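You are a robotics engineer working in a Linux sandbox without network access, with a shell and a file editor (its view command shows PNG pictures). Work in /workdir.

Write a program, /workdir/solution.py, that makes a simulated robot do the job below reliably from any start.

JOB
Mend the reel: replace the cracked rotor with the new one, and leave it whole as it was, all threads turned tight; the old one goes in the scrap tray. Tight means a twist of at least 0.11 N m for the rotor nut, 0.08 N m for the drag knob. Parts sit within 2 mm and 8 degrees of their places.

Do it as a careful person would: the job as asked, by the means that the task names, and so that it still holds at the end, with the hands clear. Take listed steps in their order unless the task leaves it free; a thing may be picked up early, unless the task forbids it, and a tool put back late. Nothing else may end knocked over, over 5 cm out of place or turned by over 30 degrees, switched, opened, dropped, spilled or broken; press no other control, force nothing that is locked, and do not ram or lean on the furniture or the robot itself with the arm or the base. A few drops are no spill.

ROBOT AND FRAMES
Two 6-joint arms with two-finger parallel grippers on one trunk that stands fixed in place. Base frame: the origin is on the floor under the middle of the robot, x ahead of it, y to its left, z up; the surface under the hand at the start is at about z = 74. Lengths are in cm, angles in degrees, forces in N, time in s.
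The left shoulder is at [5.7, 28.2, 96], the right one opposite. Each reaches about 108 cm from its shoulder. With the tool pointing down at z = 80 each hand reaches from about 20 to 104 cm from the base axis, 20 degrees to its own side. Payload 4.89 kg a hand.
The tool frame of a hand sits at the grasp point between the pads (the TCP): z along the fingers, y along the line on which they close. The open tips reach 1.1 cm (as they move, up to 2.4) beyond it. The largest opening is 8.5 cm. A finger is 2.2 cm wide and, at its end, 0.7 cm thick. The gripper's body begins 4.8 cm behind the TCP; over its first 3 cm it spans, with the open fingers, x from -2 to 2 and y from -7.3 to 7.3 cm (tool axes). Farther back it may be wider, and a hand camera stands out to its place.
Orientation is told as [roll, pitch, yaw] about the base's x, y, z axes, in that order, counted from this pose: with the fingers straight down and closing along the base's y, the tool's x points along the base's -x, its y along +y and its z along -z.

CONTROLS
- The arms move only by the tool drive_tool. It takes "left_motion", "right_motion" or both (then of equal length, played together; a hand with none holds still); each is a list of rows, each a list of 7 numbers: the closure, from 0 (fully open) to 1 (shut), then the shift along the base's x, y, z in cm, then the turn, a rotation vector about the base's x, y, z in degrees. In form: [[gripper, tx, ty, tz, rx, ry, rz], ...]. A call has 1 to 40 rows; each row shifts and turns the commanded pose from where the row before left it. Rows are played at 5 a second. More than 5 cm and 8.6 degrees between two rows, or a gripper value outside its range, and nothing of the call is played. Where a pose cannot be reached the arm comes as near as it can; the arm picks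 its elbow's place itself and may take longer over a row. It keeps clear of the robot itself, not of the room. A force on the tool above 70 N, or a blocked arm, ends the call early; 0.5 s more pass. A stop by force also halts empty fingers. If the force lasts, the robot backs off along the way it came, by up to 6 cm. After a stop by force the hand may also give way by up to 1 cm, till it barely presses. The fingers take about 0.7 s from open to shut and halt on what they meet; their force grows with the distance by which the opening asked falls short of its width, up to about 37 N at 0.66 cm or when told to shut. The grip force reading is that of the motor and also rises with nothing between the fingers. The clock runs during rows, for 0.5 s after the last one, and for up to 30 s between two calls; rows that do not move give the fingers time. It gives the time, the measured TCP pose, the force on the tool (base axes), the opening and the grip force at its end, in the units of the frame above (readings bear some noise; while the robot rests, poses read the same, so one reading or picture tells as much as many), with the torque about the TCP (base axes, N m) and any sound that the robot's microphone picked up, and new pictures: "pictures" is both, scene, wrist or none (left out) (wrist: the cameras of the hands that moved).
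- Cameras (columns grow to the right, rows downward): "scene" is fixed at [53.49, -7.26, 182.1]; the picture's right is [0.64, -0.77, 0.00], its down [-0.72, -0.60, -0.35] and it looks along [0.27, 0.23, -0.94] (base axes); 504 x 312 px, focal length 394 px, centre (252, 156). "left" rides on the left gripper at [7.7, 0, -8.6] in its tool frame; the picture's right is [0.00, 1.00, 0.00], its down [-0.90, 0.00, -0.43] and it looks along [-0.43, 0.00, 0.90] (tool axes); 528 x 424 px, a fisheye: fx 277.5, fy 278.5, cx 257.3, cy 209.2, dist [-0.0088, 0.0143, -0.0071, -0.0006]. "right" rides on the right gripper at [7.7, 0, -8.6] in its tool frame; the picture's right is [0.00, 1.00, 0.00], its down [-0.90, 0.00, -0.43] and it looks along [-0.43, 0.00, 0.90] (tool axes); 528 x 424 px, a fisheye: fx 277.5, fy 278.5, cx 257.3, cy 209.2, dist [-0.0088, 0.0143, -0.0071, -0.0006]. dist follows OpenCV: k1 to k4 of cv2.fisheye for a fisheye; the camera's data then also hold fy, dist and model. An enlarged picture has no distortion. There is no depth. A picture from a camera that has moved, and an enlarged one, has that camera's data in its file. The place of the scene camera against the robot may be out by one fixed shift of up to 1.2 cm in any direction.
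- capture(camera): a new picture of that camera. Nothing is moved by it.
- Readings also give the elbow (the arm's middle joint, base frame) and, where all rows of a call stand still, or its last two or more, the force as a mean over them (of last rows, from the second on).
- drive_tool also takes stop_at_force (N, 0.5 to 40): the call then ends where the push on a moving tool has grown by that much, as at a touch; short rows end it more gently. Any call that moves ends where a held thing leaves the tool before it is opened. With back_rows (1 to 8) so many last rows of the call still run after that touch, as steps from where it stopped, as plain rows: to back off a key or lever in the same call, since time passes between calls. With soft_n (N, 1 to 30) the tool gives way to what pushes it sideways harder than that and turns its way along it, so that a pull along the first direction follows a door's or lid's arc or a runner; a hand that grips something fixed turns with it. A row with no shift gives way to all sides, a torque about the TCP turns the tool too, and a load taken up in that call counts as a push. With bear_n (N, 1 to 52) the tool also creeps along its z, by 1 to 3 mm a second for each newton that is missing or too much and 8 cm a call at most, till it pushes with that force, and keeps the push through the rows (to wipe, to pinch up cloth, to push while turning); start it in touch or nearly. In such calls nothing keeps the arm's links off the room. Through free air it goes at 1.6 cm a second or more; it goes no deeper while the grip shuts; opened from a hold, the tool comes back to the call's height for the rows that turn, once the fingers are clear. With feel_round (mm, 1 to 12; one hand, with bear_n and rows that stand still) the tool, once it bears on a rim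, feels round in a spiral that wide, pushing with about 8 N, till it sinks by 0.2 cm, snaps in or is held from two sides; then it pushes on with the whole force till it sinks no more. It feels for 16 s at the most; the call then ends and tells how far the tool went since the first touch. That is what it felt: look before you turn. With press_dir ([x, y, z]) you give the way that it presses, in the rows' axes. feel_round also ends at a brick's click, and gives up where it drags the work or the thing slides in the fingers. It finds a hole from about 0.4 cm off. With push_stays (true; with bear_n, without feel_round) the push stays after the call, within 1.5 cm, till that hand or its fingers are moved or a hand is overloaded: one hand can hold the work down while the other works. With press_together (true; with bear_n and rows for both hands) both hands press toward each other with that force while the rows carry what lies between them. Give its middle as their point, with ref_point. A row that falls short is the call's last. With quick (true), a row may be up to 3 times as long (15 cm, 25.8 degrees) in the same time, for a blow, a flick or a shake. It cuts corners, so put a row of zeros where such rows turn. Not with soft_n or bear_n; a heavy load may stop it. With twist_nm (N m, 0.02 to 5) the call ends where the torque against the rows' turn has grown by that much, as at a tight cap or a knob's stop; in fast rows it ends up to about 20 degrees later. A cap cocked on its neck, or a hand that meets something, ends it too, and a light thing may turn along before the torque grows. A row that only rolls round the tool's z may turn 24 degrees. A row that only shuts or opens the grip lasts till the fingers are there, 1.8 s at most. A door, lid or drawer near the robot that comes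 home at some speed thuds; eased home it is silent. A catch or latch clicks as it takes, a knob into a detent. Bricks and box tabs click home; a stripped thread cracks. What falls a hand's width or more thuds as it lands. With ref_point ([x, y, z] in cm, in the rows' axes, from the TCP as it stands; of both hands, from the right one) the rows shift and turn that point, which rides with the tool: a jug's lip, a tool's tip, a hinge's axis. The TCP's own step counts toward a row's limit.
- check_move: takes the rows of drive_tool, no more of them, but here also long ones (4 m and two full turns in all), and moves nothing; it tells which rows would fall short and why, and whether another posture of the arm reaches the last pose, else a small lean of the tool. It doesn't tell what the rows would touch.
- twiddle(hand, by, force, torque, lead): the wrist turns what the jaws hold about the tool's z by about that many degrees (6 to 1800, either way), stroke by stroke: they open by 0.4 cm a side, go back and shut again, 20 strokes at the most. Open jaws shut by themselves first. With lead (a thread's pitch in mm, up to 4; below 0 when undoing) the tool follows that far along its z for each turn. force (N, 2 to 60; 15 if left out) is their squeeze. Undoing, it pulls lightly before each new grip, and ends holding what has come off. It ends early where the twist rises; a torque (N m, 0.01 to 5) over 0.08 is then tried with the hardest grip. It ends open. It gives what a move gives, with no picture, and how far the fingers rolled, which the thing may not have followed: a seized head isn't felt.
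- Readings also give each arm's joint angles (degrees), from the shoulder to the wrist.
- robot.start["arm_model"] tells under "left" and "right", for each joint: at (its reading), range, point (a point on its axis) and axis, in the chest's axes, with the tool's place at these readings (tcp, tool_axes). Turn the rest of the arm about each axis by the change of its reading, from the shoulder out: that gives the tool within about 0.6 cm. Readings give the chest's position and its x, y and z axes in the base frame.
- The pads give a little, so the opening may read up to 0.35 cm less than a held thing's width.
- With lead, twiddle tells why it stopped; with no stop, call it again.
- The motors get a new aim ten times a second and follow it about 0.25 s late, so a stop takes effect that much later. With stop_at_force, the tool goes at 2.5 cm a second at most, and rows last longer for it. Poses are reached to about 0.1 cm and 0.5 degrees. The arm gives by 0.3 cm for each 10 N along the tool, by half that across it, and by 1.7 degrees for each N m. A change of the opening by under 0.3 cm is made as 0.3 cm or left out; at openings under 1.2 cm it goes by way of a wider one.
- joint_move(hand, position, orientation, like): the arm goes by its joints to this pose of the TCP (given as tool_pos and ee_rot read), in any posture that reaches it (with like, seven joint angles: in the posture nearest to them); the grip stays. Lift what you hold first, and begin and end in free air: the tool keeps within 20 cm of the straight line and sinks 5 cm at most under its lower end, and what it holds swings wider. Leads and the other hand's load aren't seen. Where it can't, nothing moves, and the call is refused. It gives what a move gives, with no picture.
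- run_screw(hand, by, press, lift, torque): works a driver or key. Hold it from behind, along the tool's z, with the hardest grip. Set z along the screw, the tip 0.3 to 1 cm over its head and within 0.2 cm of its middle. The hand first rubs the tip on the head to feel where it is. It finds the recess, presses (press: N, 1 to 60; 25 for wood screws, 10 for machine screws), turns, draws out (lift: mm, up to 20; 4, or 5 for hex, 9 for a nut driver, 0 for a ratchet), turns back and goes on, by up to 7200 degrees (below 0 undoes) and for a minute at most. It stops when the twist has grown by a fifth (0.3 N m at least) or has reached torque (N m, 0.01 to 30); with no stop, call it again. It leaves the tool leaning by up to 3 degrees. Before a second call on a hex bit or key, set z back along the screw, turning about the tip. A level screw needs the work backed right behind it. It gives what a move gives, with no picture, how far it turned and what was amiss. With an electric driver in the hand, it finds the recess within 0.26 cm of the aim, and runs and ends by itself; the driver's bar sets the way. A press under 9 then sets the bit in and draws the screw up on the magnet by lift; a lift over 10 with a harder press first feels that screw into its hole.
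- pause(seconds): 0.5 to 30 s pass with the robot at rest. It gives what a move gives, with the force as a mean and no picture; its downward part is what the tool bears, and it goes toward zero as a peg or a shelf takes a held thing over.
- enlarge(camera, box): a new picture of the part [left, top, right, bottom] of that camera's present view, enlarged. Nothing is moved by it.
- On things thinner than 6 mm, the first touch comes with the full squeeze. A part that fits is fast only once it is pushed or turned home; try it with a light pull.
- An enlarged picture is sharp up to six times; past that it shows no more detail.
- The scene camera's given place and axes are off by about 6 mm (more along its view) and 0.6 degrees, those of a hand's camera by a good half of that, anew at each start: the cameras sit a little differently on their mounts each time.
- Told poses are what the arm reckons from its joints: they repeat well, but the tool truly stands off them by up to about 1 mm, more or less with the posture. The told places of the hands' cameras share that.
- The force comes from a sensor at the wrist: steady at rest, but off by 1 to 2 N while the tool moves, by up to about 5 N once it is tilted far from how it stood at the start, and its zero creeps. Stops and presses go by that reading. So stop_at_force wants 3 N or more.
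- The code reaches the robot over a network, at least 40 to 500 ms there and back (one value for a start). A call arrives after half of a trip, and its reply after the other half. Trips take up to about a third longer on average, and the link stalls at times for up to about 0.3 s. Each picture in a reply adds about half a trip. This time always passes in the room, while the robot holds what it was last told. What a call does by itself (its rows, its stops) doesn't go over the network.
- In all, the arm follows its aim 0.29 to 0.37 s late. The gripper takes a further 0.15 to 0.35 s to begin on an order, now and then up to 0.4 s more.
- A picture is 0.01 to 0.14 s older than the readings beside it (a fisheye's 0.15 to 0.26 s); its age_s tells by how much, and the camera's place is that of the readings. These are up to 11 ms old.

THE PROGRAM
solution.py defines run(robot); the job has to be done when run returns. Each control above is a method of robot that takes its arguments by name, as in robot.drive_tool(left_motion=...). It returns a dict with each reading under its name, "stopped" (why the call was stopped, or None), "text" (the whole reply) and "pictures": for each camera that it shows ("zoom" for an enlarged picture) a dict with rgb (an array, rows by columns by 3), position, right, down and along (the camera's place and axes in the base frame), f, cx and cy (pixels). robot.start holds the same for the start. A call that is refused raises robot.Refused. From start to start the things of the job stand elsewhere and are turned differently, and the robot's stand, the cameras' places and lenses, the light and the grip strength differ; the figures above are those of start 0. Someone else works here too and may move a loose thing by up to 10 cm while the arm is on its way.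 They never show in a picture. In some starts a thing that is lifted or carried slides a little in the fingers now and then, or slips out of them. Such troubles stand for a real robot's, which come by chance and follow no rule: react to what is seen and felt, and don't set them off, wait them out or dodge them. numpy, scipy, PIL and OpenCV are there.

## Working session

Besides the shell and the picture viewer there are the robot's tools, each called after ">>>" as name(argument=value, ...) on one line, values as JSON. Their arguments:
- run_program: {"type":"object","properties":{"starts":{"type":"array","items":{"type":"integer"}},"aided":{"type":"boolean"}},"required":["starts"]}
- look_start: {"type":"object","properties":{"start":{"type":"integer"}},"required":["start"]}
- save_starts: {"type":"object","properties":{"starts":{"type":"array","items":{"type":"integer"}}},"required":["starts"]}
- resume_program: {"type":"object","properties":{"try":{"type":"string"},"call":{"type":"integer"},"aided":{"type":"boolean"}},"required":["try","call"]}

Start 0 reads:
t: 0.0
left_tool_pos: [57.31, 27.58, 117.18]
left_ee_rot: [-0.1, 0.1, 0.1]
left_wrist_force: [0.0, -0.4, -0.2]
left_moment: [0.05, 0.0, 0.0]
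left_width: 8.53
left_grip_force: 0.0
left_joint angles: [1.1, 3.4, 0.0, 82.3, 85.6, 89.9, 1.2]
left_elbow: [8.51, 41.3, 138.38]
right_tool_pos: [52.89, -18.49, 114.3]
right_ee_rot: [0.0, 0.0, 0.0]
right_wrist_force: [0.0, -0.1, 0.2]
right_moment: [0.02, 0.01, 0.0]
right_width: 8.53
right_grip_force: 0.0
right_joint angles: [11.8, 2.1, 0.0, 87.9, 89.9, 89.9, 11.8]
right_elbow: [7.3, -40.99, 138.5]
chest position: [-0.01, 0.01, 95.99]
chest axes: [[1.0, 0.0, 0.0], [0.0, 1.0, 0.0], [0.0, 0.0, 1.0]]
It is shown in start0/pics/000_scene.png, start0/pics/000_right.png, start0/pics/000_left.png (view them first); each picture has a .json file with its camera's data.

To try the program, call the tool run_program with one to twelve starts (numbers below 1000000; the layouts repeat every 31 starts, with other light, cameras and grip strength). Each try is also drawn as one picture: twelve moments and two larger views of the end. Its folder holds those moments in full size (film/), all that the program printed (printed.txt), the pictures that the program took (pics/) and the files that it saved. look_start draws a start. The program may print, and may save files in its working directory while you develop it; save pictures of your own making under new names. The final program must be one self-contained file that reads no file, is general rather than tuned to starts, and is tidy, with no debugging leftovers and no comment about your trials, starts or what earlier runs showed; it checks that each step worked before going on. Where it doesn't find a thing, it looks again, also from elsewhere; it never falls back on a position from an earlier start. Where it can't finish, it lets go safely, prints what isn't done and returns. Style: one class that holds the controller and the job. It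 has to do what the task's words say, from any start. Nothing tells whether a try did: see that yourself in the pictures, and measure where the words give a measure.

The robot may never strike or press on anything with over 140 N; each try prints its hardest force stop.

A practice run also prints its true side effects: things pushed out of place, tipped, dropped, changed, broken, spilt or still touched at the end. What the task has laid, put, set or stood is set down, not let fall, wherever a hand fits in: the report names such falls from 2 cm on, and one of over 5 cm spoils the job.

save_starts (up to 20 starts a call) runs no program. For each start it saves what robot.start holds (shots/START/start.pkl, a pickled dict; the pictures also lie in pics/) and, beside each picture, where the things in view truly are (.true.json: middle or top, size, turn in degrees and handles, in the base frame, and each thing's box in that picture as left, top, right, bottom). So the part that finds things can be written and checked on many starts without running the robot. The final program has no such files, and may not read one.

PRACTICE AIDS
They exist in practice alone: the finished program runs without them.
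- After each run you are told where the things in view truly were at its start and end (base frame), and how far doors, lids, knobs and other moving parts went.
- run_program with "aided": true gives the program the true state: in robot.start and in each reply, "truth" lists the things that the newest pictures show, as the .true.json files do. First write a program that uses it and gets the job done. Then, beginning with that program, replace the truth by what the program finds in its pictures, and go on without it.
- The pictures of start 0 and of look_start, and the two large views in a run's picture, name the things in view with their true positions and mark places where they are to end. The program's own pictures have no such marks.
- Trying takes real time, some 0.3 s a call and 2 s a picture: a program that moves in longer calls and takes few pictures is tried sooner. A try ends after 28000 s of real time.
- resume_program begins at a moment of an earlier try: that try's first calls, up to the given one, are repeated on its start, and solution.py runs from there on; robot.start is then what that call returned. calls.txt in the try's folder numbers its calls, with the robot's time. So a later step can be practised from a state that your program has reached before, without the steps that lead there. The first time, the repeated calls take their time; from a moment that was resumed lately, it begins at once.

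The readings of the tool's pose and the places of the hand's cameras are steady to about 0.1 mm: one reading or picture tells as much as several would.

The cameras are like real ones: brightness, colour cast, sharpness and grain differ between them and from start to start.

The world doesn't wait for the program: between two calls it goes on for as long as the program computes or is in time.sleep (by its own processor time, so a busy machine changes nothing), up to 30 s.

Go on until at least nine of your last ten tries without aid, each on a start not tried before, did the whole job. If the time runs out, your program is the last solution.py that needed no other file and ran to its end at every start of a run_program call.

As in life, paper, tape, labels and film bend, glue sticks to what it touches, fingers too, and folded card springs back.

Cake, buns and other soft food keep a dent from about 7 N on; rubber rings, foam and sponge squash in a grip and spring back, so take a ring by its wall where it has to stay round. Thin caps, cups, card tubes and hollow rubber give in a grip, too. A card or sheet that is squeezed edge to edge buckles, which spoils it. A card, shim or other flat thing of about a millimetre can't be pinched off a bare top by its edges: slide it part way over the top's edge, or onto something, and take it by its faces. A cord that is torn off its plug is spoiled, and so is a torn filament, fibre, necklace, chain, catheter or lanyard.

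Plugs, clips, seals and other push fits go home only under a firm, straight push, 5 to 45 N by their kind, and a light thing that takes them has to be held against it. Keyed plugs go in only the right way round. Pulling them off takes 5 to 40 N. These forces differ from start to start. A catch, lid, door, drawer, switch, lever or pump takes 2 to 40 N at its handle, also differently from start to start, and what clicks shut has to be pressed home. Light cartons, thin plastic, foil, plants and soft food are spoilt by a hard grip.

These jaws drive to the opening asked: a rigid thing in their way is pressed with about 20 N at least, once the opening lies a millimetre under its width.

```bash
cd /workdir; ls -laR . | head -50; cat start0/pics/*.json; nproc; free -g; python3 -c "import cv2, scipy, numpy; print(cv2.__version__, scipy.__version__, numpy.__version__)"
```

```text
.:
total 16
drwxr-xr-x  4 agent agent 4096 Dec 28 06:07 .
drwxr-xr-x 22 root  root  4096 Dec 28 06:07 ..
drwxr-xr-x  2 agent agent 4096 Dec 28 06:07 pics
drwxr-xr-x  3 agent agent 4096 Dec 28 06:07 start0

./pics:
total 8
drwxr-xr-x 2 agent agent 4096 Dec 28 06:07 .
drwxr-xr-x 4 agent agent 4096 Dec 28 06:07 ..

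./start0:
total 12
drwxr-xr-x 3 agent agent 4096 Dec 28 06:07 .
drwxr-xr-x 4 agent agent 4096 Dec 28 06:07 ..
drwxr-xr-x 2 agent agent 4096 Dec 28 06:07 pics

./start0/pics:
total 888
drwxr-xr-x 2 agent agent   4096 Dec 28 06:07 .
drwxr-xr-x 3 agent agent   4096 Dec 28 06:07 ..
-rw-r--r-- 1 agent agent    272 Jan  1  1970 000_left.json
-rw-r--r-- 1 agent agent 336082 Jan  1  1970 000_left.png
-rw-r--r-- 1 agent agent    270 Jan  1  1970 000_right.json
-rw-r--r-- 1 agent agent 273924 Jan  1  1970 000_right.png
-rw-r--r-- 1 agent agent    193 Jan  1  1970 000_scene.json
-rw-r--r-- 1 agent agent 274390 Jan  1  1970 000_scene.png
{"position": [49.63, 27.57, 125.86], "right": [0.0003, 1.0, -0.0028], "down": [0.9033, 0.0009, 0.4291], "along": [0.4291, -0.0026, -0.9033], "f": 277.5, "cx": 257.3, "cy": 209.2, "fy": 278.5, "dist": [-0.0088, 0.0143, -0.0071, -0.0006], "model": "fisheye", "age_s": 0.182}{"position": [45.22, -18.51, 122.94], "right": [0.0007, 1.0, -0.0008], "down": [0.9028, -0.0002, 0.43], "along": [0.43, -0.0011, -0.9028], "f": 277.5, "cx": 257.3, "cy": 209.2, "fy": 278.5, "dist": [-0.0088, 0.0143, -0.0071, -0.0006], "model": "fisheye", "age_s": 0.226}{"position": [53.49, -7.26, 182.1], "right": [0.6408, -0.7677, 0.0], "down": [-0.7187, -0.5999, -0.3516], "along": [0.27, 0.2253, -0.9361], "f": 393.8, "cx": 252.0, "cy": 156.0, "age_s": 0.065}2
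               total        used        free      shared  buff/cache   available
Mem:               3           0           3           0           0           3
Swap:              0           0           0
4.12.0 1.16.1 2.3.5
```

View /workdir/start0/pics/000_scene.png

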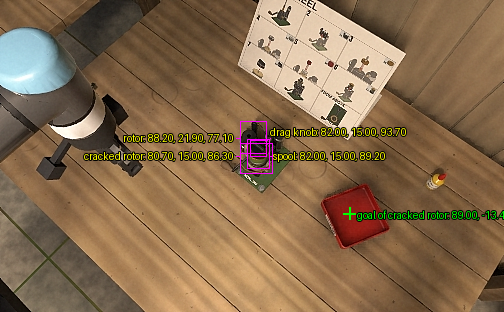

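View /workdir/start0/pics/000_right.png

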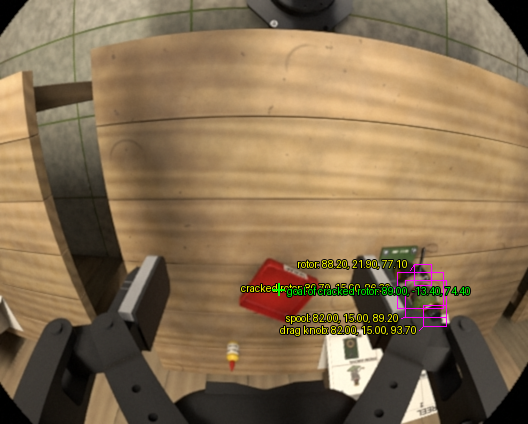

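View /workdir/start0/pics/000_left.png

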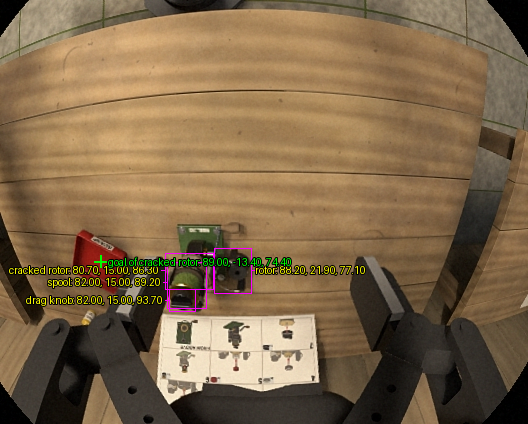

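>>> save_starts(starts=[0,1,2,3,4,5,6,7,8,9,10,11,12,13,14,15,16,17,18,19])

```text
shots/0: start.pkl, pics/000_scene.true.json, pics/000_right.true.json, pics/000_left.true.json
shots/1: start.pkl, pics/000_scene.true.json, pics/000_right.true.json, pics/000_left.true.json
shots/2: start.pkl, pics/000_scene.true.json, pics/000_right.true.json, pics/000_left.true.json
shots/3: start.pkl, pics/000_scene.true.json, pics/000_right.true.json, pics/000_left.true.json
shots/4: start.pkl, pics/000_scene.true.json, pics/000_right.true.json, pics/000_left.true.json
shots/5: start.pkl, pics/000_scene.true.json, pics/000_right.true.json, pics/000_left.true.json
shots/6: start.pkl, pics/000_scene.true.json, pics/000_right.true.json, pics/000_left.true.json
shots/7: start.pkl, pics/000_scene.true.json, pics/000_right.true.json, pics/000_left.true.json
shots/8: start.pkl, pics/000_scene.true.json, pics/000_right.true.json, pics/000_left.true.json
shots/9: start.pkl, pics/000_scene.true.json, pics/000_right.true.json, pics/000_left.true.json
shots/10: start.pkl, pics/000_scene.true.json, pics/000_right.true.json, pics/000_left.true.json
shots/11: start.pkl, pics/000_scene.true.json, pics/000_right.true.json, pics/000_left.true.json
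shots/12: start.pkl, pics/000_scene.true.json, pics/000_right.true.json, pics/000_left.true.json
shots/13: start.pkl, pics/000_scene.true.json, pics/000_right.true.json, pics/000_left.true.json
shots/14: start.pkl, pics/000_scene.true.json, pics/000_right.true.json, pics/000_left.true.json
shots/15: start.pkl, pics/000_scene.true.json, pics/000_right.true.json, pics/000_left.true.json
shots/16: start.pkl, pics/000_scene.true.json, pics/000_right.true.json, pics/000_left.true.json
shots/17: start.pkl, pics/000_scene.true.json, pics/000_right.true.json, pics/000_left.true.json
shots/18: start.pkl, pics/000_scene.true.json, pics/000_right.true.json, pics/000_left.true.json
shots/19: start.pkl, pics/000_scene.true.json, pics/000_right.true.json, pics/000_left.true.json
```

>>> look_start(start=1)

```text
t: 0.0
left_tool_pos: [58.97, 42.67, 117.73]
left_ee_rot: [0.0, 0.0, -0.1]
left_wrist_force: [0.5, -0.1, 0.3]
left_moment: [0.01, 0.07, -0.01]
left_width: 8.53
left_grip_force: 0.2
left_joint angles: [-15.4, 3.0, 0.0, 82.0, 84.9, 90.0, -15.5]
left_elbow: [8.29, 41.9, 138.41]
right_tool_pos: [53.21, -17.54, 118.43]
right_ee_rot: [0.0, 0.1, 0.0]
right_wrist_force: [-0.1, -0.2, 0.2]
right_moment: [0.03, -0.01, 0.0]
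right_width: 8.53
right_grip_force: 0.0
right_joint angles: [12.8, 3.4, 0.0, 80.4, 83.8, 90.0, 12.8]
right_elbow: [8.29, -40.79, 138.39]
chest position: [-0.01, 0.01, 96.0]
chest axes: [[1.0, -0.0004, 0.0], [0.0004, 1.0, 0.0], [0.0, 0.0, 1.0]]
pictures: runs/002_start1/pics/000_scene.png, runs/002_start1/pics/000_right.png, runs/002_start1/pics/000_left.png
```

```bash
cd /workdir; ls -R shots/0; for c in scene left right; do cat shots/0/pics/000_$c.true.json; echo; done; python3 -c "
import pickle
d=pickle.load(open('shots/0/start.pkl','rb'))
for k,v in d.items():
    if k=='pictures':
        for c,p in v.items(): print(c,{a:(b if a!='rgb' else b.shape) for a,b in p.items()})
    else: print(k,repr(v))
"
```

```text
shots/0:
pics
start.pkl

shots/0/pics:
000_left.json
000_left.png
000_left.true.json
000_right.json
000_right.png
000_right.true.json
000_scene.json
000_scene.png
000_scene.true.json
{"time_s": 0.0, "things": [{"name": "rotor", "centre": [88.2, 21.9, 77.1], "size": [9.0, 8.0, 6.2], "yaw": 13.0, "tilt": 0, "foot_top_z": [74.0, 80.2], "box": [240, 121, 266, 153]}, {"name": "spool", "centre": [82.0, 15.0, 89.2], "size": [5.5, 5.5, 6.2], "yaw": -90.0, "tilt": 0, "foot_top_z": [86.1, 92.3], "box": [247, 139, 269, 168]}, {"name": "drag knob", "centre": [82.0, 15.0, 93.7], "size": [3.8, 3.8, 2.4], "yaw": -90.0, "tilt": 0, "foot_top_z": [92.5, 94.9], "box": [250, 140, 266, 156]}, {"name": "cracked rotor", "centre": [80.7, 15.0, 86.3], "size": [9.0, 8.0, 6.2], "yaw": -90.0, "tilt": 0, "foot_top_z": [83.2, 89.4], "box": [240, 143, 272, 173]}, {"name": "scrap", "top": [89.0, -13.4, 74.4], "size": [13.4, 13.4], "yaw": -119.0}]}
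{"time_s": 0.0, "things": [{"name": "rotor", "centre": [88.2, 21.9, 77.1], "size": [9.0, 8.0, 6.2], "yaw": 13.0, "tilt": 0, "foot_top_z": [74.0, 80.2], "box": [214, 248, 251, 293]}, {"name": "spool", "centre": [82.0, 15.0, 89.2], "size": [5.5, 5.5, 6.2], "yaw": -90.0, "tilt": 0, "foot_top_z": [86.1, 92.3], "box": [167, 262, 206, 308]}, {"name": "drag knob", "centre": [82.0, 15.0, 93.7], "size": [3.8, 3.8, 2.4], "yaw": -90.0, "tilt": 0, "foot_top_z": [92.5, 94.9], "box": [169, 289, 195, 311]}, {"name": "cracked rotor", "centre": [80.7, 15.0, 86.3], "size": [9.0, 8.0, 6.2], "yaw": -90.0, "tilt": 0, "foot_top_z": [83.2, 89.4], "box": [165, 253, 213, 289]}, {"name": "scrap", "top": [89.0, -13.4, 74.4], "size": [13.4, 13.4], "yaw": -119.0}]}
{"time_s": 0.0, "things": [{"name": "rotor", "centre": [88.2, 21.9, 77.1], "size": [9.0, 8.0, 6.2], "yaw": 13.0, "tilt": 0, "foot_top_z": [74.0, 80.2], "box": [414, 264, 431, 285]}, {"name": "spool", "centre": [82.0, 15.0, 89.2], "size": [5.5, 5.5, 6.2], "yaw": -90.0, "tilt": 0, "foot_top_z": [86.1, 92.3], "box": [405, 280, 446, 317]}, {"name": "drag knob", "centre": [82.0, 15.0, 93.7], "size": [3.8, 3.8, 2.4], "yaw": -90.0, "tilt": 0, "foot_top_z": [92.5, 94.9], "box": [423, 305, 446, 326]}, {"name": "cracked rotor", "centre": [80.7, 15.0, 86.3], "size": [9.0, 8.0, 6.2], "yaw": -90.0, "tilt": 0, "foot_top_z": [83.2, 89.4], "box": [397, 272, 443, 308]}, {"name": "scrap", "top": [89.0, -13.4, 74.4], "size": [13.4, 13.4], "yaw": -119.0}]}
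stopped None
text 't: 0.0\nleft_tool_pos: [57.31, 27.58, 117.18]\nleft_ee_rot: [-0.1, 0.1, 0.1]\nleft_wrist_force: [0.0, -0.4, -0.2]\nleft_moment: [0.05, 0.0, 0.0]\nleft_width: 8.53\nleft_grip_force: 0.0\nleft_joint angles: [1.1, 3.4, 0.0, 82.3, 85.6, 89.9, 1.2]\nleft_elbow: [8.51, 41.3, 138.38]\nright_tool_pos: [52.89, -18.49, 114.3]\nright_ee_rot: [0.0, 0.0, 0.0]\nright_wrist_force: [0.0, -0.1, 0.2]\nright_moment: [0.02, 0.01, 0.0]\nright_width: 8.53\nright_grip_force: 0.0\nright_joint angles: [11.8, 2.1, 0.0, 87.9, 89.9, 89.9, 11.8]\nright_elbow: [7.3, -40.99, 138.5]\nchest position: [-0.01, 0.01, 95.99]\nchest axes: [[1.0, 0.0, 0.0], [0.0, 1.0, 0.0], [0.0, 0.0, 1.0]]'
t 0.0
left_tool_pos [57.31, 27.58, 117.18]
left_ee_rot [-0.1, 0.1, 0.1]
left_wrist_force [0.0, -0.4, -0.2]
left_moment [0.05, 0.0, 0.0]
left_width 8.53
left_grip_force 0.0
left_joint angles [1.1, 3.4, 0.0, 82.3, 85.6, 89.9, 1.2]
left_elbow [8.51, 41.3, 138.38]
right_tool_pos [52.89, -18.49, 114.3]
right_ee_rot [0.0, 0.0, 0.0]
right_wrist_force [0.0, -0.1, 0.2]
right_moment [0.02, 0.01, 0.0]
right_width 8.53
right_grip_force 0.0
right_joint angles [11.8, 2.1, 0.0, 87.9, 89.9, 89.9, 11.8]
right_elbow [7.3, -40.99, 138.5]
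chest position [-0.01, 0.01, 95.99]
chest axes [[1.0, 0.0, 0.0], [0.0, 1.0, 0.0], [0.0, 0.0, 1.0]]
scene {'position': array([ 53.49,  -7.26, 182.1 ]), 'right': array([ 0.6408, -0.7677,  0.    ]), 'down': array([-0.7187, -0.5999, -0.3516]), 'along': array([ 0.27  ,  0.2253, -0.9361]), 'f': 393.8, 'cx': 252.0, 'cy': 156.0, 'age_s': 0.065, 'rgb': (312, 504, 3)}
right {'position': array([ 45.22, -18.51, 122.94]), 'right': array([ 7.e-04,  1.e+00, -8.e-04]), 'down': array([ 9.028e-01, -2.000e-04,  4.300e-01]), 'along': array([ 0.43  , -0.0011, -0.9028]), 'f': 277.5, 'cx': 257.3, 'cy': 209.2, 'fy': 278.5, 'dist': array([-0.0088,  0.0143, -0.0071, -0.0006]), 'model': 'fisheye', 'age_s': 0.226, 'rgb': (424, 528, 3)}
left {'position': array([ 49.63,  27.57, 125.86]), 'right': array([ 3.0e-04,  1.0e+00, -2.8e-03]), 'down': array([9.033e-01, 9.000e-04, 4.291e-01]), 'along': array([ 0.4291, -0.0026, -0.9033]), 'f': 277.5, 'cx': 257.3, 'cy': 209.2, 'fy': 278.5, 'dist': array([-0.0088,  0.0143, -0.0071, -0.0006]), 'model': 'fisheye', 'age_s': 0.182, 'rgb': (424, 528, 3)}
arm_model {'left': {'at': [1.11, 3.4, 0.01, 82.26, 85.59, 89.93, 1.17], 'range': [[-170.0, 170.0], [-95.0, 112.0], [0.0, 0.0], [2.0, 164.0], [-66.0, 273.0], [-170.0, 170.0], [-175.0, 175.0]], 'point': [[6.0, 42.0, 0.0], [5.73, 28.2, 0.0], [5.73, 28.2, 0.0], [8.51, 41.25, 42.42], [47.59, 40.49, 45.39], [47.34, 27.79, 45.39], [57.33, 27.59, 35.37]], 'axis': [[0.0, 0.0, -1.0], [0.0195, 0.9998, 0.0], [0.0, 0.0, 0.0], [0.0195, 0.9998, 0.0], [-0.0195, -0.9998, 0.0], [0.9998, -0.0195, -0.0013], [0.0013, 0.0012, 1.0]], 'slides': [False, False, False, False, False, False, False], 'tcp': [57.31, 27.57, 21.17], 'tool_axes': [[-1.0, -0.0009, 0.0013], [-0.0009, 1.0, -0.0012], [-0.0013, -0.0012, -1.0]]}, 'right': {'at': [11.8, 2.05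, 0.0, 87.88, 89.91, 89.95, 11.78], 'range': [[-170.0, 170.0], [-95.0, 112.0], [0.0, 0.0], [2.0, 164.0], [-66.0, 273.0], [-170.0, 170.0], [-175.0, 175.0]], 'point': [[6.0, -42.0, 0.0], [3.18, -28.49, 0.0], [3.18, -28.49, 0.0], [7.35, -41.0, 42.47], [45.72, -32.99, 42.52], [43.12, -20.56, 42.52], [52.9, -18.5, 32.52]], 'axis': [[0.0, 0.0, 1.0], [-0.2045, 0.9789, 0.0], [0.0, 0.0, 0.0], [-0.2045, 0.9789, 0.0], [0.2045, -0.9789, 0.0], [-0.9789, -0.2045, 0.0004], [-0.0006, 0.0008, -1.0]], 'slides': [False, False, False, False, False, False, False], 'tcp': [52.89, -18.49, 18.31], 'tool_axes': [[-1.0, -0.0003, 0.0006], [-0.0003, 1.0, 0.0008], [-0.0006, 0.0008, -1.0]]}}
```

```bash
cd /workdir; mkdir -p dev; python3 -c "
from PIL import Image
import numpy as np
ims=[Image.open(f'shots/{i}/pics/000_scene.png').convert('RGB') for i in range(20)]
W,H=ims[0].size
for k in range(2):
    m=Image.new('RGB',(W*3,H*4))
    for j in range(12):
        i=k*12+j
        if i<20: m.paste(ims[i],((j%3)*W,(j//3)*H))
    m.save(f'dev/scenes{k}.png')
"
```

```text
(no output)
```

View /workdir/dev/scenes0.png

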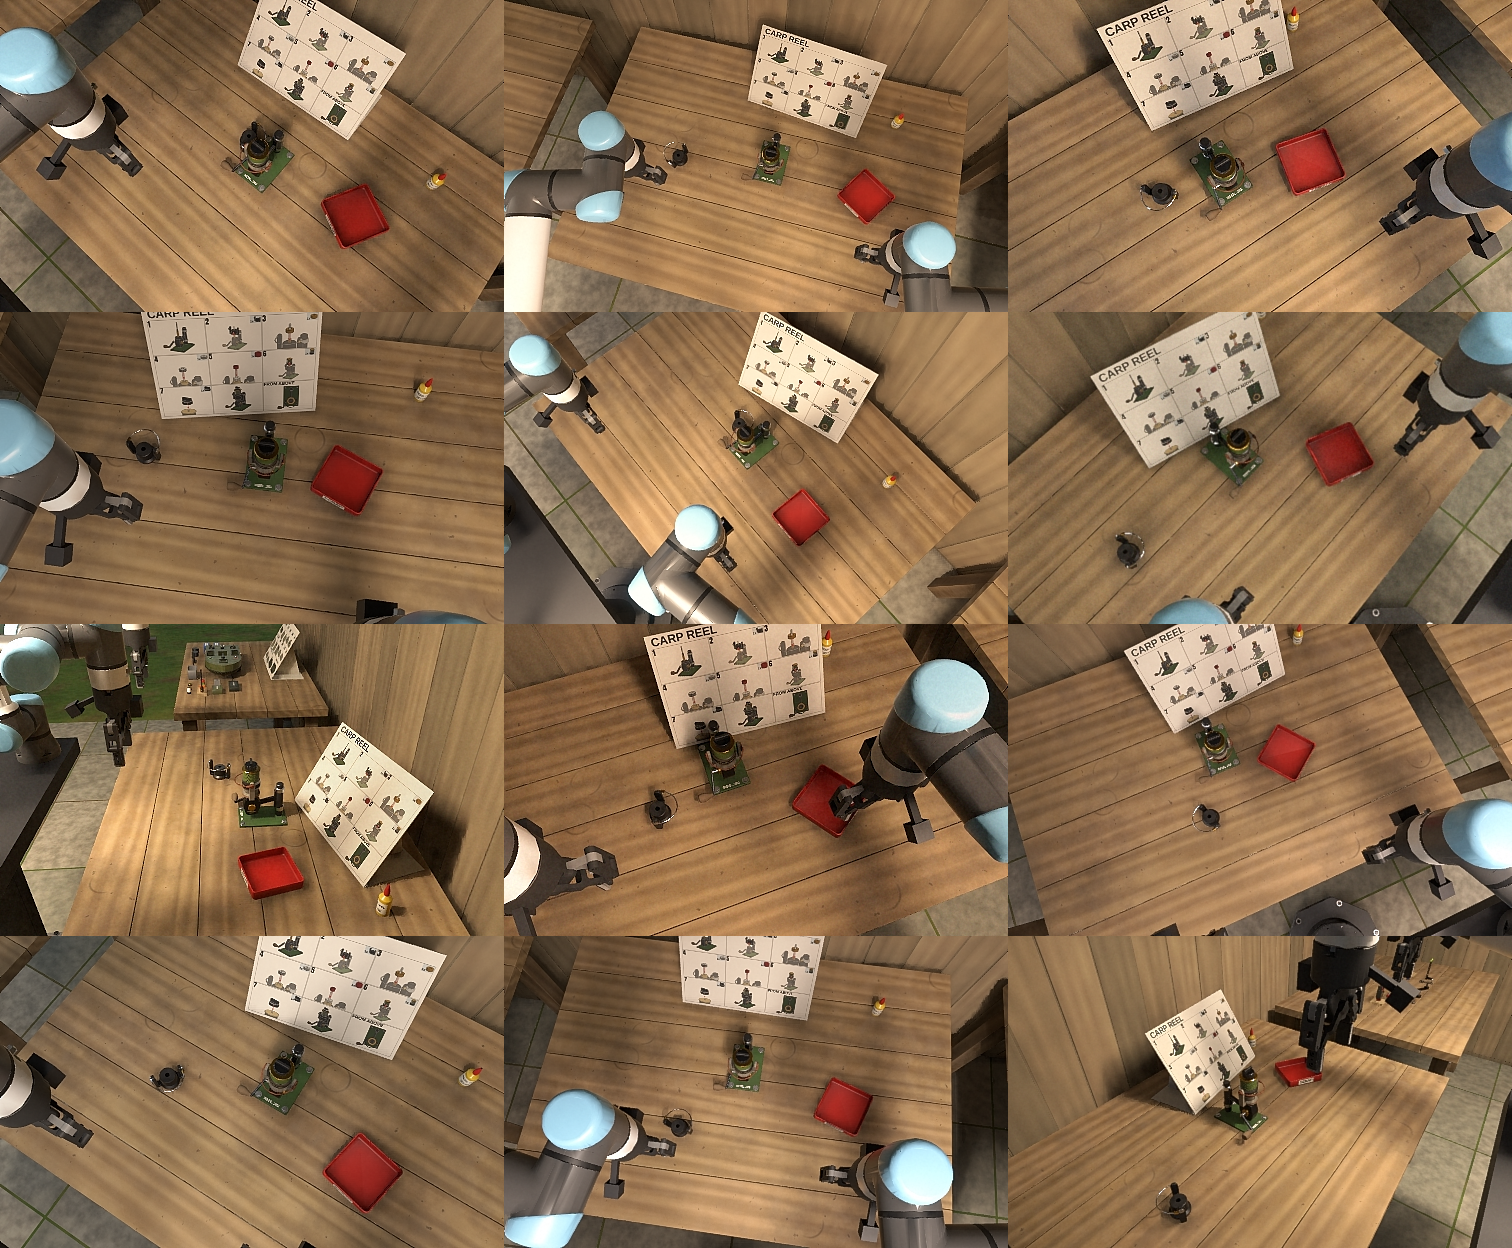

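```bash
cd /workdir; python3 -c "
import json,pickle
for i in range(20):
    th={}
    for c in ['scene','left','right']:
        for t in json.load(open(f'shots/{i}/pics/000_{c}.true.json'))['things']: th[t['name']]=t
    d=pickle.load(open(f'shots/{i}/start.pkl','rb'))
    print(i,' | '.join(f\"{n} {t.get('centre',t.get('top'))} {t['size']} {t['yaw']}\" for n,t in sorted(th.items())))
    print('    ',d['left_tool_pos'],d['right_tool_pos'],d['pictures']['scene']['position'],d['pictures']['scene']['f'],d['pictures']['left']['f'],d['pictures']['left']['rgb'].shape)
"
```

```text
0 cracked rotor [80.7, 15.0, 86.3] [9.0, 8.0, 6.2] -90.0 | drag knob [82.0, 15.0, 93.7] [3.8, 3.8, 2.4] -90.0 | rotor [88.2, 21.9, 77.1] [9.0, 8.0, 6.2] 13.0 | scrap [89.0, -13.4, 74.4] [13.4, 13.4] -119.0 | spool [82.0, 15.0, 89.2] [5.5, 5.5, 6.2] -90.0
     [57.31, 27.58, 117.18] [52.89, -18.49, 114.3] [ 53.49  -7.26 182.1 ] 393.8 277.5 (424, 528, 3)
1 cracked rotor [80.7, 15.0, 86.3] [9.0, 8.0, 6.2] -90.0 | drag knob [82.0, 15.0, 93.7] [3.8, 3.8, 2.4] -90.0 | rotor [79.3, 48.2, 77.1] [9.0, 8.0, 6.2] 159.0 | scrap [81.2, -18.8, 74.4] [13.4, 13.4] -123.0 | spool [82.0, 15.0, 89.2] [5.5, 5.5, 6.2] -90.0
     [58.97, 42.67, 117.73] [53.21, -17.54, 118.43] [ 35.46   6.68 217.95] 428.6 277.5 (424, 528, 3)
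2 cracked rotor [80.7, 5.0, 86.3] [9.0, 8.0, 6.2] -90.0 | drag knob [82.0, 5.0, 93.7] [3.8, 3.8, 2.4] -90.0 | rotor [88.0, 20.9, 77.1] [9.0, 8.0, 6.2] -132.0 | scrap [75.1, -15.5, 74.4] [13.4, 13.4] -104.0 | spool [82.0, 5.0, 89.2] [5.5, 5.5, 6.2] -90.0
     [49.52, 26.19, 112.78] [54.26, -14.06, 115.64] [ 57.59  12.38 178.66] 419.9 277.5 (424, 528, 3)
3 cracked rotor [80.7, -5.0, 86.3] [9.0, 8.0, 6.2] -90.0 | drag knob [82.0, -5.0, 93.7] [3.8, 3.8, 2.4] -90.0 | rotor [85.1, 26.4, 77.1] [9.0, 8.0, 6.2] 82.0 | scrap [83.1, -25.9, 74.4] [13.4, 13.4] -114.0 | spool [82.0, -5.0, 89.2] [5.5, 5.5, 6.2] -90.0
     [58.29, 18.76, 114.2] [43.48, -19.02, 123.07] [ 45.07  -6.95 180.03] 428.6 277.5 (424, 528, 3)
4 cracked rotor [80.7, 5.0, 86.3] [9.0, 8.0, 6.2] -90.0 | drag knob [82.0, 5.0, 93.7] [3.8, 3.8, 2.4] -90.0 | rotor [87.4, 13.3, 77.1] [9.0, 8.0, 6.2] 63.0 | scrap [80.5, -24.3, 74.4] [13.4, 13.4] -92.0 | spool [82.0, 5.0, 89.2] [5.5, 5.5, 6.2] -90.0
     [49.73, 25.9, 118.07] [52.88, -18.61, 116.53] [ 53.42 -33.57 215.31] 428.6 277.5 (424, 528, 3)
5 cracked rotor [80.7, -5.0, 86.3] [9.0, 8.0, 6.2] -90.0 | drag knob [82.0, -5.0, 93.7] [3.8, 3.8, 2.4] -90.0 | rotor [86.2, 30.4, 77.1] [9.0, 8.0, 6.2] -24.0 | scrap [64.0, -24.7, 74.4] [13.4, 13.4] -114.0 | scrap tray [64.0, -24.7, 75.5] [14.0, 14.0, 3.0] -114.0 | spool [82.0, -5.0, 89.2] [5.5, 5.5, 6.2] -90.0
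     [55.78, 26.61, 116.43] [52.33, -20.2, 116.11] [ 51.83  21.4  184.8 ] 428.6 277.5 (424, 528, 3)
6 cracked rotor [80.7, 5.0, 86.3] [9.0, 8.0, 6.2] -90.0 | drag knob [82.0, 5.0, 93.7] [3.8, 3.8, 2.4] -90.0 | rotor [72.0, 29.7, 77.1] [9.0, 8.0, 6.2] -29.0 | scrap [85.0, -21.1, 74.4] [13.4, 13.4] -77.0 | spool [82.0, 5.0, 89.2] [5.5, 5.5, 6.2] -90.0
     [50.72, 23.85, 113.75] [52.33, -19.97, 112.79] [  73.56 -104.23  156.77] 428.6 277.5 (424, 528, 3)
7 cracked rotor [80.7, -5.0, 86.3] [9.0, 8.0, 6.2] -90.0 | drag knob [82.0, -5.0, 93.7] [3.8, 3.8, 2.4] -90.0 | rotor [77.4, 12.7, 77.1] [9.0, 8.0, 6.2] -19.0 | scrap [66.4, -26.7, 74.4] [13.4, 13.4] -56.0 | scrap tray [66.4, -26.7, 75.5] [14.0, 14.0, 3.0] -56.0 | spool [82.0, -5.0, 89.2] [5.5, 5.5, 6.2] -90.0
     [51.49, 22.21, 122.33] [51.87, -21.18, 113.3] [ 36.17   1.86 176.4 ] 428.6 277.5 (424, 528, 3)
8 cracked rotor [85.7, 15.0, 86.3] [9.0, 8.0, 6.2] -90.0 | drag knob [87.0, 15.0, 93.7] [3.8, 3.8, 2.4] -90.0 | rotor [70.5, 26.2, 77.1] [9.0, 8.0, 6.2] -163.0 | scrap [80.3, -4.6, 74.4] [13.4, 13.4] -53.0 | spool [87.0, 15.0, 89.2] [5.5, 5.5, 6.2] -90.0
     [45.24, 33.09, 117.64] [46.77, -8.04, 114.63] [ 54.49  16.22 181.92] 345.5 277.5 (424, 528, 3)
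9 cracked rotor [80.7, 10.0, 86.3] [9.0, 8.0, 6.2] -90.0 | drag knob [82.0, 10.0, 93.7] [3.8, 3.8, 2.4] -90.0 | rotor [69.5, 34.8, 77.1] [9.0, 8.0, 6.2] -35.0 | scrap [75.1, -18.0, 74.4] [13.4, 13.4] -103.0 | spool [82.0, 10.0, 89.2] [5.5, 5.5, 6.2] -90.0
     [47.7, 29.41, 120.6] [46.46, -9.55, 118.1] [ 48.65  -2.32 180.29] 428.6 277.5 (424, 528, 3)
10 cracked rotor [80.7, 5.0, 86.3] [9.0, 8.0, 6.2] -90.0 | drag knob [82.0, 5.0, 93.7] [3.8, 3.8, 2.4] -90.0 | rotor [64.7, 21.8, 77.1] [9.0, 8.0, 6.2] 79.0 | scrap [76.5, -26.3, 74.4] [13.4, 13.4] -110.0 | spool [82.0, 5.0, 89.2] [5.5, 5.5, 6.2] -90.0
     [52.45, 19.7, 113.69] [51.66, -21.7, 114.63] [ 45.58  -3.52 186.68] 376.0 277.5 (424, 528, 3)
11 cracked rotor [80.7, 5.0, 86.3] [9.0, 8.0, 6.2] -90.0 | drag knob [82.0, 5.0, 93.7] [3.8, 3.8, 2.4] -90.0 | rotor [77.0, 41.9, 77.1] [9.0, 8.0, 6.2] 150.0 | scrap [83.5, -27.9, 74.4] [13.4, 13.4] -123.0 | spool [82.0, 5.0, 89.2] [5.5, 5.5, 6.2] -90.0
     [48.09, 28.8, 123.33] [52.12, -20.65, 119.57] [ 31.61  70.15 148.27] 342.0 277.5 (424, 528, 3)
12 cracked rotor [80.7, 5.0, 86.3] [9.0, 8.0, 6.2] -90.0 | drag knob [82.0, 5.0, 93.7] [3.8, 3.8, 2.4] -90.0 | rotor [71.3, 0.8, 77.1] [9.0, 8.0, 6.2] 110.0 | scrap [73.0, -21.4, 74.4] [13.4, 13.4] -125.0 | spool [82.0, 5.0, 89.2] [5.5, 5.5, 6.2] -90.0
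     [43.98, 17.74, 122.39] [45.31, -14.21, 119.74] [ 46.4  -20.63 180.46] 388.3 277.5 (424, 528, 3)
13 cracked rotor [80.7, 15.0, 86.3] [9.0, 8.0, 6.2] -90.0 | drag knob [82.0, 15.0, 93.7] [3.8, 3.8, 2.4] -90.0 | rotor [79.5, 26.1, 77.1] [9.0, 8.0, 6.2] -8.0 | scrap [85.4, -18.1, 74.4] [13.4, 13.4] -87.0 | spool [82.0, 15.0, 89.2] [5.5, 5.5, 6.2] -90.0
     [48.78, 27.5, 113.65] [53.26, -17.4, 114.01] [ 58.75 -17.63 179.2 ] 389.2 277.5 (424, 528, 3)
14 cracked rotor [80.7, -5.0, 86.3] [9.0, 8.0, 6.2] -90.0 | drag knob [82.0, -5.0, 93.7] [3.8, 3.8, 2.4] -90.0 | rotor [80.8, 17.2, 77.1] [9.0, 8.0, 6.2] -148.0 | scrap [75.1, -35.7, 74.4] [13.4, 13.4] -76.0 | spool [82.0, -5.0, 89.2] [5.5, 5.5, 6.2] -90.0
     [51.66, 21.84, 112.42] [51.91, -32.6, 118.53] [ 45.45   4.26 178.79] 428.6 277.5 (424, 528, 3)
15 cracked rotor [80.7, 5.0, 86.3] [9.0, 8.0, 6.2] -90.0 | drag knob [82.0, 5.0, 93.7] [3.8, 3.8, 2.4] -90.0 | rotor [81.1, 32.7, 77.1] [9.0, 8.0, 6.2] -46.0 | scrap [72.2, -15.8, 74.4] [13.4, 13.4] -123.0 | spool [82.0, 5.0, 89.2] [5.5, 5.5, 6.2] -90.0
     [50.66, 24.02, 120.02] [46.17, -11.01, 117.39] [ 30.63  30.71 209.46] 428.6 277.5 (424, 528, 3)
16 cracked rotor [80.7, 5.0, 86.3] [9.0, 8.0, 6.2] -90.0 | drag knob [82.0, 5.0, 93.7] [3.8, 3.8, 2.4] -90.0 | rotor [76.6, 23.1, 77.1] [9.0, 8.0, 6.2] -87.0 | scrap [85.4, -24.1, 74.4] [13.4, 13.4] -71.0 | spool [82.0, 5.0, 89.2] [5.5, 5.5, 6.2] -90.0
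     [57.01, 26.54, 112.73] [53.87, -15.56, 115.75] [ 52.54  45.74 171.88] 428.6 277.5 (424, 528, 3)
17 cracked rotor [80.7, 5.0, 86.3] [9.0, 8.0, 6.2] -90.0 | drag knob [82.0, 5.0, 93.7] [3.8, 3.8, 2.4] -90.0 | rotor [77.0, 31.6, 77.1] [9.0, 8.0, 6.2] -142.0 | scrap [73.3, -25.1, 74.4] [13.4, 13.4] -76.0 | spool [82.0, 5.0, 89.2] [5.5, 5.5, 6.2] -90.0
     [52.57, 29.04, 115.98] [44.42, -16.57, 122.43] [ 51.23   6.29 184.15] 428.6 277.5 (424, 528, 3)
18 cracked rotor [80.7, 10.0, 86.3] [9.0, 8.0, 6.2] -90.0 | drag knob [82.0, 10.0, 93.7] [3.8, 3.8, 2.4] -90.0 | rotor [85.9, 21.8, 77.1] [9.0, 8.0, 6.2] -82.0 | scrap [75.0, -14.8, 74.4] [13.4, 13.4] -87.0 | spool [82.0, 10.0, 89.2] [5.5, 5.5, 6.2] -90.0
     [49.97, 25.41, 113.67] [51.72, -21.54, 120.49] [ 55.03  -0.93 179.95] 428.6 277.5 (424, 528, 3)
19 cracked rotor [80.7, 5.0, 86.3] [9.0, 8.0, 6.2] -90.0 | drag knob [82.0, 5.0, 93.7] [3.8, 3.8, 2.4] -90.0 | rotor [84.0, 19.2, 77.1] [9.0, 8.0, 6.2] -98.0 | scrap [71.8, -18.3, 74.4] [13.4, 13.4] -117.0 | spool [82.0, 5.0, 89.2] [5.5, 5.5, 6.2] -90.0
     [50.88, 23.52, 116.08] [45.54, -13.15, 122.76] [ 56.97  -3.69 183.25] 428.6 277.5 (424, 528, 3)
```

```bash
cd /workdir; cat > dev/common.py <<'EOF'
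import numpy as np, cv2, pickle
from PIL import Image
from scipy.spatial.transform import Rotation as Rot
R0=np.diag([-1.,1.,-1.])
def rot_of(rpy): return Rot.from_euler('xyz',rpy,degrees=True).as_matrix()@R0
def rpy_of(R): return Rot.from_matrix(R@R0.T).as_euler('xyz',degrees=True)
class X:
    def __init__(s,robot):
        s.r=robot; s.last=robot.start; s.n=0; s.g={'left':0.,'right':0.}
    def pose(s,h): return np.array(s.last[h+'_tool_pos']),rot_of(s.last[h+'_ee_rot'])
    def show(s,tag,h='left'):
        l=s.last
        print(tag,'t',l['t'],l[h+'_tool_pos'],l[h+'_ee_rot'],'F',l[h+'_wrist_force'],'M',l[h+'_moment'],'w',l[h+'_width'],'gf',l[h+'_grip_force'],'stop',l['stopped'])
    def move(s,h,p=None,rpy=None,g=None,step=3.,**kw):
        p0,Ra=s.pose(h)
        p=p0 if p is None else np.array(p,float)
        Rb=Ra if rpy is None else rot_of(rpy)
        if g is not None: s.g[h]=g
        rv=Rot.from_matrix(Rb@Ra.T).as_rotvec(degrees=True)
        n=int(max(1,np.ceil(np.linalg.norm(p-p0)/step),np.ceil(np.linalg.norm(rv)/8)))
        rows=[[s.g[h],*((p-p0)/n),*(rv/n)]]*n
        rows=[[float(v) for v in r] for r in rows]
        while rows:
            s.last=s.r.drive_tool(**{h+'_motion':rows[:40]},**kw); rows=rows[40:]
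            if s.last['stopped']: break
        s.show('move',h)
        return s.last
    def save(s,pic,name):
        Image.fromarray(pic['rgb']).save(name+'.png'); pickle.dump(pic,open(name+'.pkl','wb'))
    def cap(s,cam,name):
        r=s.r.capture(camera=cam); s.save(r['pictures'][cam],name); return r['pictures'][cam]
    def zoom(s,cam,box,name):
        r=s.r.enlarge(camera=cam,box=[int(b) for b in box]); s.save(r['pictures']['zoom'],name); return r['pictures']['zoom']
    def zoom_at(s,cam,pic,P,half,name):
        u,v=project(pic,P); return s.zoom(cam,[u-half,v-half,u+half,v+half],name)
def project(pic,P):
    d=np.asarray(P,float)-pic['position']
    x,y,z=d@pic['right'],d@pic['down'],d@pic['along']
    if pic.get('model')=='fisheye':
        r=np.hypot(x,y)+1e-12; th=np.arctan2(r,z); k=pic['dist']
        td=th*(1+k[0]*th**2+k[1]*th**4+k[2]*th**6+k[3]*th**8)
        return np.stack([pic['cx']+pic['f']*td*x/r,pic['cy']+pic['fy']*td*y/r],-1)
    return np.stack([pic['cx']+pic['f']*x/z,pic['cy']+pic.get('fy',pic['f'])*y/z],-1)
EOF
cat > dev/e1.py <<'EOF'
def run(robot):
    x=X(robot)
    x.move('left',[78,15,112],[0,-35,0])
    p=x.cap('left','a')
    x.zoom('left',[120,40,400,300],'a_z')
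    x.move('left',[88,10,108],[0,-35,0])
    p=x.cap('left','b')
    for i,(u,v) in enumerate([(100,40),(260,40),(100,170),(260,170)]):
        z=x.zoom('left',[u,v,u+170,v+140],'b_z%d'%i)
    print({k:(v if k!='rgb' else v.shape) for k,v in z.items()})
    x.move('left',[66,15,108],[0,-35,0])
    x.move('left',[66,15,92],[0,-50,0])
    p=x.cap('left','c')
    x.zoom_at('left',p,[82,15,86],70,'c_z')
    x.zoom_at('left',p,[82,15,92],40,'c_z2')
    x.zoom_at('left',p,[82,15,76],70,'c_z3')
    x.move('left',[66,15,108],[0,-35,0])
    x.move('left',[82,35,105],[0,0,0])
    x.move('left',[82,35,92],[0,-50,-90])
    p=x.cap('left','d')
    x.zoom_at('left',p,[82,15,86],70,'d_z')
    x.move('left',[80,48,92],[0,0,0])
    p=x.cap('left','e')
    x.zoom_at('left',p,[79.3,48.2,77],70,'e_z')
EOF
cat dev/common.py dev/e1.py > solution.py
```

```text
(no output)
```

>>> run_program(starts=[1], aided=true)

```text
start 1: the program ran to its end; ended at 24 s after 23 calls; force stops 0; side effects: none; picture: runs/003_start1/film.png
truly, at the start (base frame, cm): rotor middle [79.3, 48.2, 77.1], turned 159.0 degrees; spool middle [82.0, 15.0, 89.2], turned -90.0 degrees; drag knob middle [82.0, 15.0, 93.7], turned -90.0 degrees; cracked rotor middle [80.7, 15.0, 86.3], turned -90.0 degrees; scrap top [81.2, -18.8, 74.4], turned -123.0 degrees
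truly, at the end (base frame, cm): rotor middle [79.3, 48.2, 77.1], turned 159.0 degrees; spool middle [82.0, 15.0, 89.2], turned -90.0 degrees; drag knob middle [82.0, 15.0, 93.7], turned -90.0 degrees; cracked rotor middle [80.7, 15.0, 86.3], turned -90.0 degrees; scrap top [81.2, -18.8, 74.4], turned -123.0 degrees
move t 3.3 [78.09, 14.95, 111.95] [0.1, -35.2, 0.0] F [0.0, 1.6, 1.3] M [-0.22, 0.1, -0.05] w 8.53 gf 0.0 stop None
move t 5.5 [87.95, 10.0, 107.95] [-0.3, -34.8, 0.3] F [-0.3, 1.1, 1.4] M [-0.17, 0.07, -0.02] w 8.53 gf 0.1 stop None
{'position': array([ 76.77,  10.01, 110.76]), 'right': array([-0.0023,  1.    , -0.005 ]), 'down': array([0.4952, 0.0055, 0.8688]), 'along': array([ 8.688e-01, -4.000e-04, -4.952e-01]), 'f': 703.9, 'cx': -7.2, 'cy': 165.9, 'age_s': 0.195, 'rgb': (528, 528, 3)}
move t 9.1 [66.03, 14.98, 108.11] [0.1, -35.1, 0.0] F [-0.2, 1.2, 1.2] M [-0.17, 0.06, -0.04] w 8.53 gf 0.0 stop None
move t 11.0 [65.96, 14.97, 91.93] [0.1, -50.0, 0.0] F [-0.3, 1.7, 2.2] M [-0.19, 0.18, -0.08] w 8.53 gf 0.0 stop None
move t 13.9 [66.01, 14.94, 107.99] [0.2, -35.1, -0.1] F [-0.2, 1.2, 0.9] M [-0.15, 0.04, -0.04] w 8.53 gf 0.0 stop None
move t 16.4 [81.99, 35.01, 105.0] [-0.4, 0.1, -0.2] F [0.7, 0.1, 0.4] M [-0.01, 0.1, 0.01] w 8.53 gf 0.1 stop None
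move t 19.7 [82.09, 35.09, 92.08] [0.4, -50.0, -90.2] F [-0.6, 1.4, 2.5] M [0.09, -0.11, 0.04] w 8.53 gf 0.0 stop None
move t 23.7 [79.95, 47.92, 91.91] [-0.1, 0.2, 0.2] F [0.0, 0.4, 0.3] M [-0.07, -0.02, 0.01] w 8.53 gf 0.0 stop None
```

```bash
cd /workdir; ls runs/003_start1 runs/003_start1/*/; cat runs/003_start1/calls.txt | cut -c1-200; cat > dev/mont.py <<'EOF'
import sys
from PIL import Image
out=sys.argv[1]; cols=int(sys.argv[2]); ims=[Image.open(f).convert('RGB') for f in sys.argv[3:]]
W=max(i.size[0] for i in ims); H=max(i.size[1] for i in ims)
m=Image.new('RGB',(W*cols,H*((len(ims)+cols-1)//cols)))
for j,i in enumerate(ims): m.paste(i,((j%cols)*W,(j//cols)*H))
m.save(out)
EOF
cd runs/003_start1; d=$(dirname $(find . -name a_z.png)); cd $d; python3 /workdir/dev/mont.py /workdir/dev/m.png 3 a.png a_z.png b.png b_z0.png b_z1.png b_z2.png;  python3 /workdir/dev/mont.py /workdir/dev/m2.png 3 c.png c_z.png c_z2.png c_z3.png d_z.png e_z.png
```

```text
runs/003_start1:
a.pkl
a.png
a_z.pkl
a_z.png
b.pkl
b.png
b_z0.pkl
b_z0.png
b_z1.pkl
b_z1.png
b_z2.pkl
b_z2.png
b_z3.pkl
b_z3.png
c.pkl
c.png
c_z.pkl
c_z.png
c_z2.pkl
c_z2.png
c_z3.pkl
c_z3.png
calls.txt
d.pkl
d.png
d_z.pkl
d_z.png
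e.pkl
e.png
e_z.pkl
e_z.png
film
film.png
pics
printed.txt
solution.py

runs/003_start1/film/:
00_0s.png
01_0s.png
02_6s.png
03_6s.png
04_11s.png
05_11s.png
06_16s.png
07_16s.png
08_24s.png
09_24s.png
10_24s.png
11_24s.png

runs/003_start1/pics/:
000_left.json
000_left.png
000_right.json
000_right.png
000_scene.json
000_scene.png
002_left.json
002_left.png
003_zoom.json
003_zoom.png
006_left.json
006_left.png
007_zoom.json
007_zoom.png
008_zoom.json
008_zoom.png
009_zoom.json
009_zoom.png
010_zoom.json
010_zoom.png
014_left.json
014_left.png
015_zoom.json
015_zoom.png
016_zoom.json
016_zoom.png
017_zoom.json
017_zoom.png
022_left.json
022_left.png
023_zoom.json
023_zoom.png
026_left.json
026_left.png
027_zoom.json
027_zoom.png
1 3.3 s drive_tool
2 3.3 s capture
3 3.5 s enlarge
4 5.5 s drive_tool
5 5.6 s capture
6 5.8 s enlarge
7 6.0 s enlarge
8 6.3 s enlarge
9 6.6 s enlarge
10 9.1 s drive_tool
11 11.0 s drive_tool
12 11.1 s capture
13 11.3 s enlarge
14 11.5 s enlarge
15 11.8 s enlarge
16 13.9 s drive_tool
17 16.4 s drive_tool
18 19.7 s drive_tool
19 19.8 s capture
20 20.0 s enlarge
21 23.7 s drive_tool
22 23.8 s capture
23 24.0 s enlarge
```

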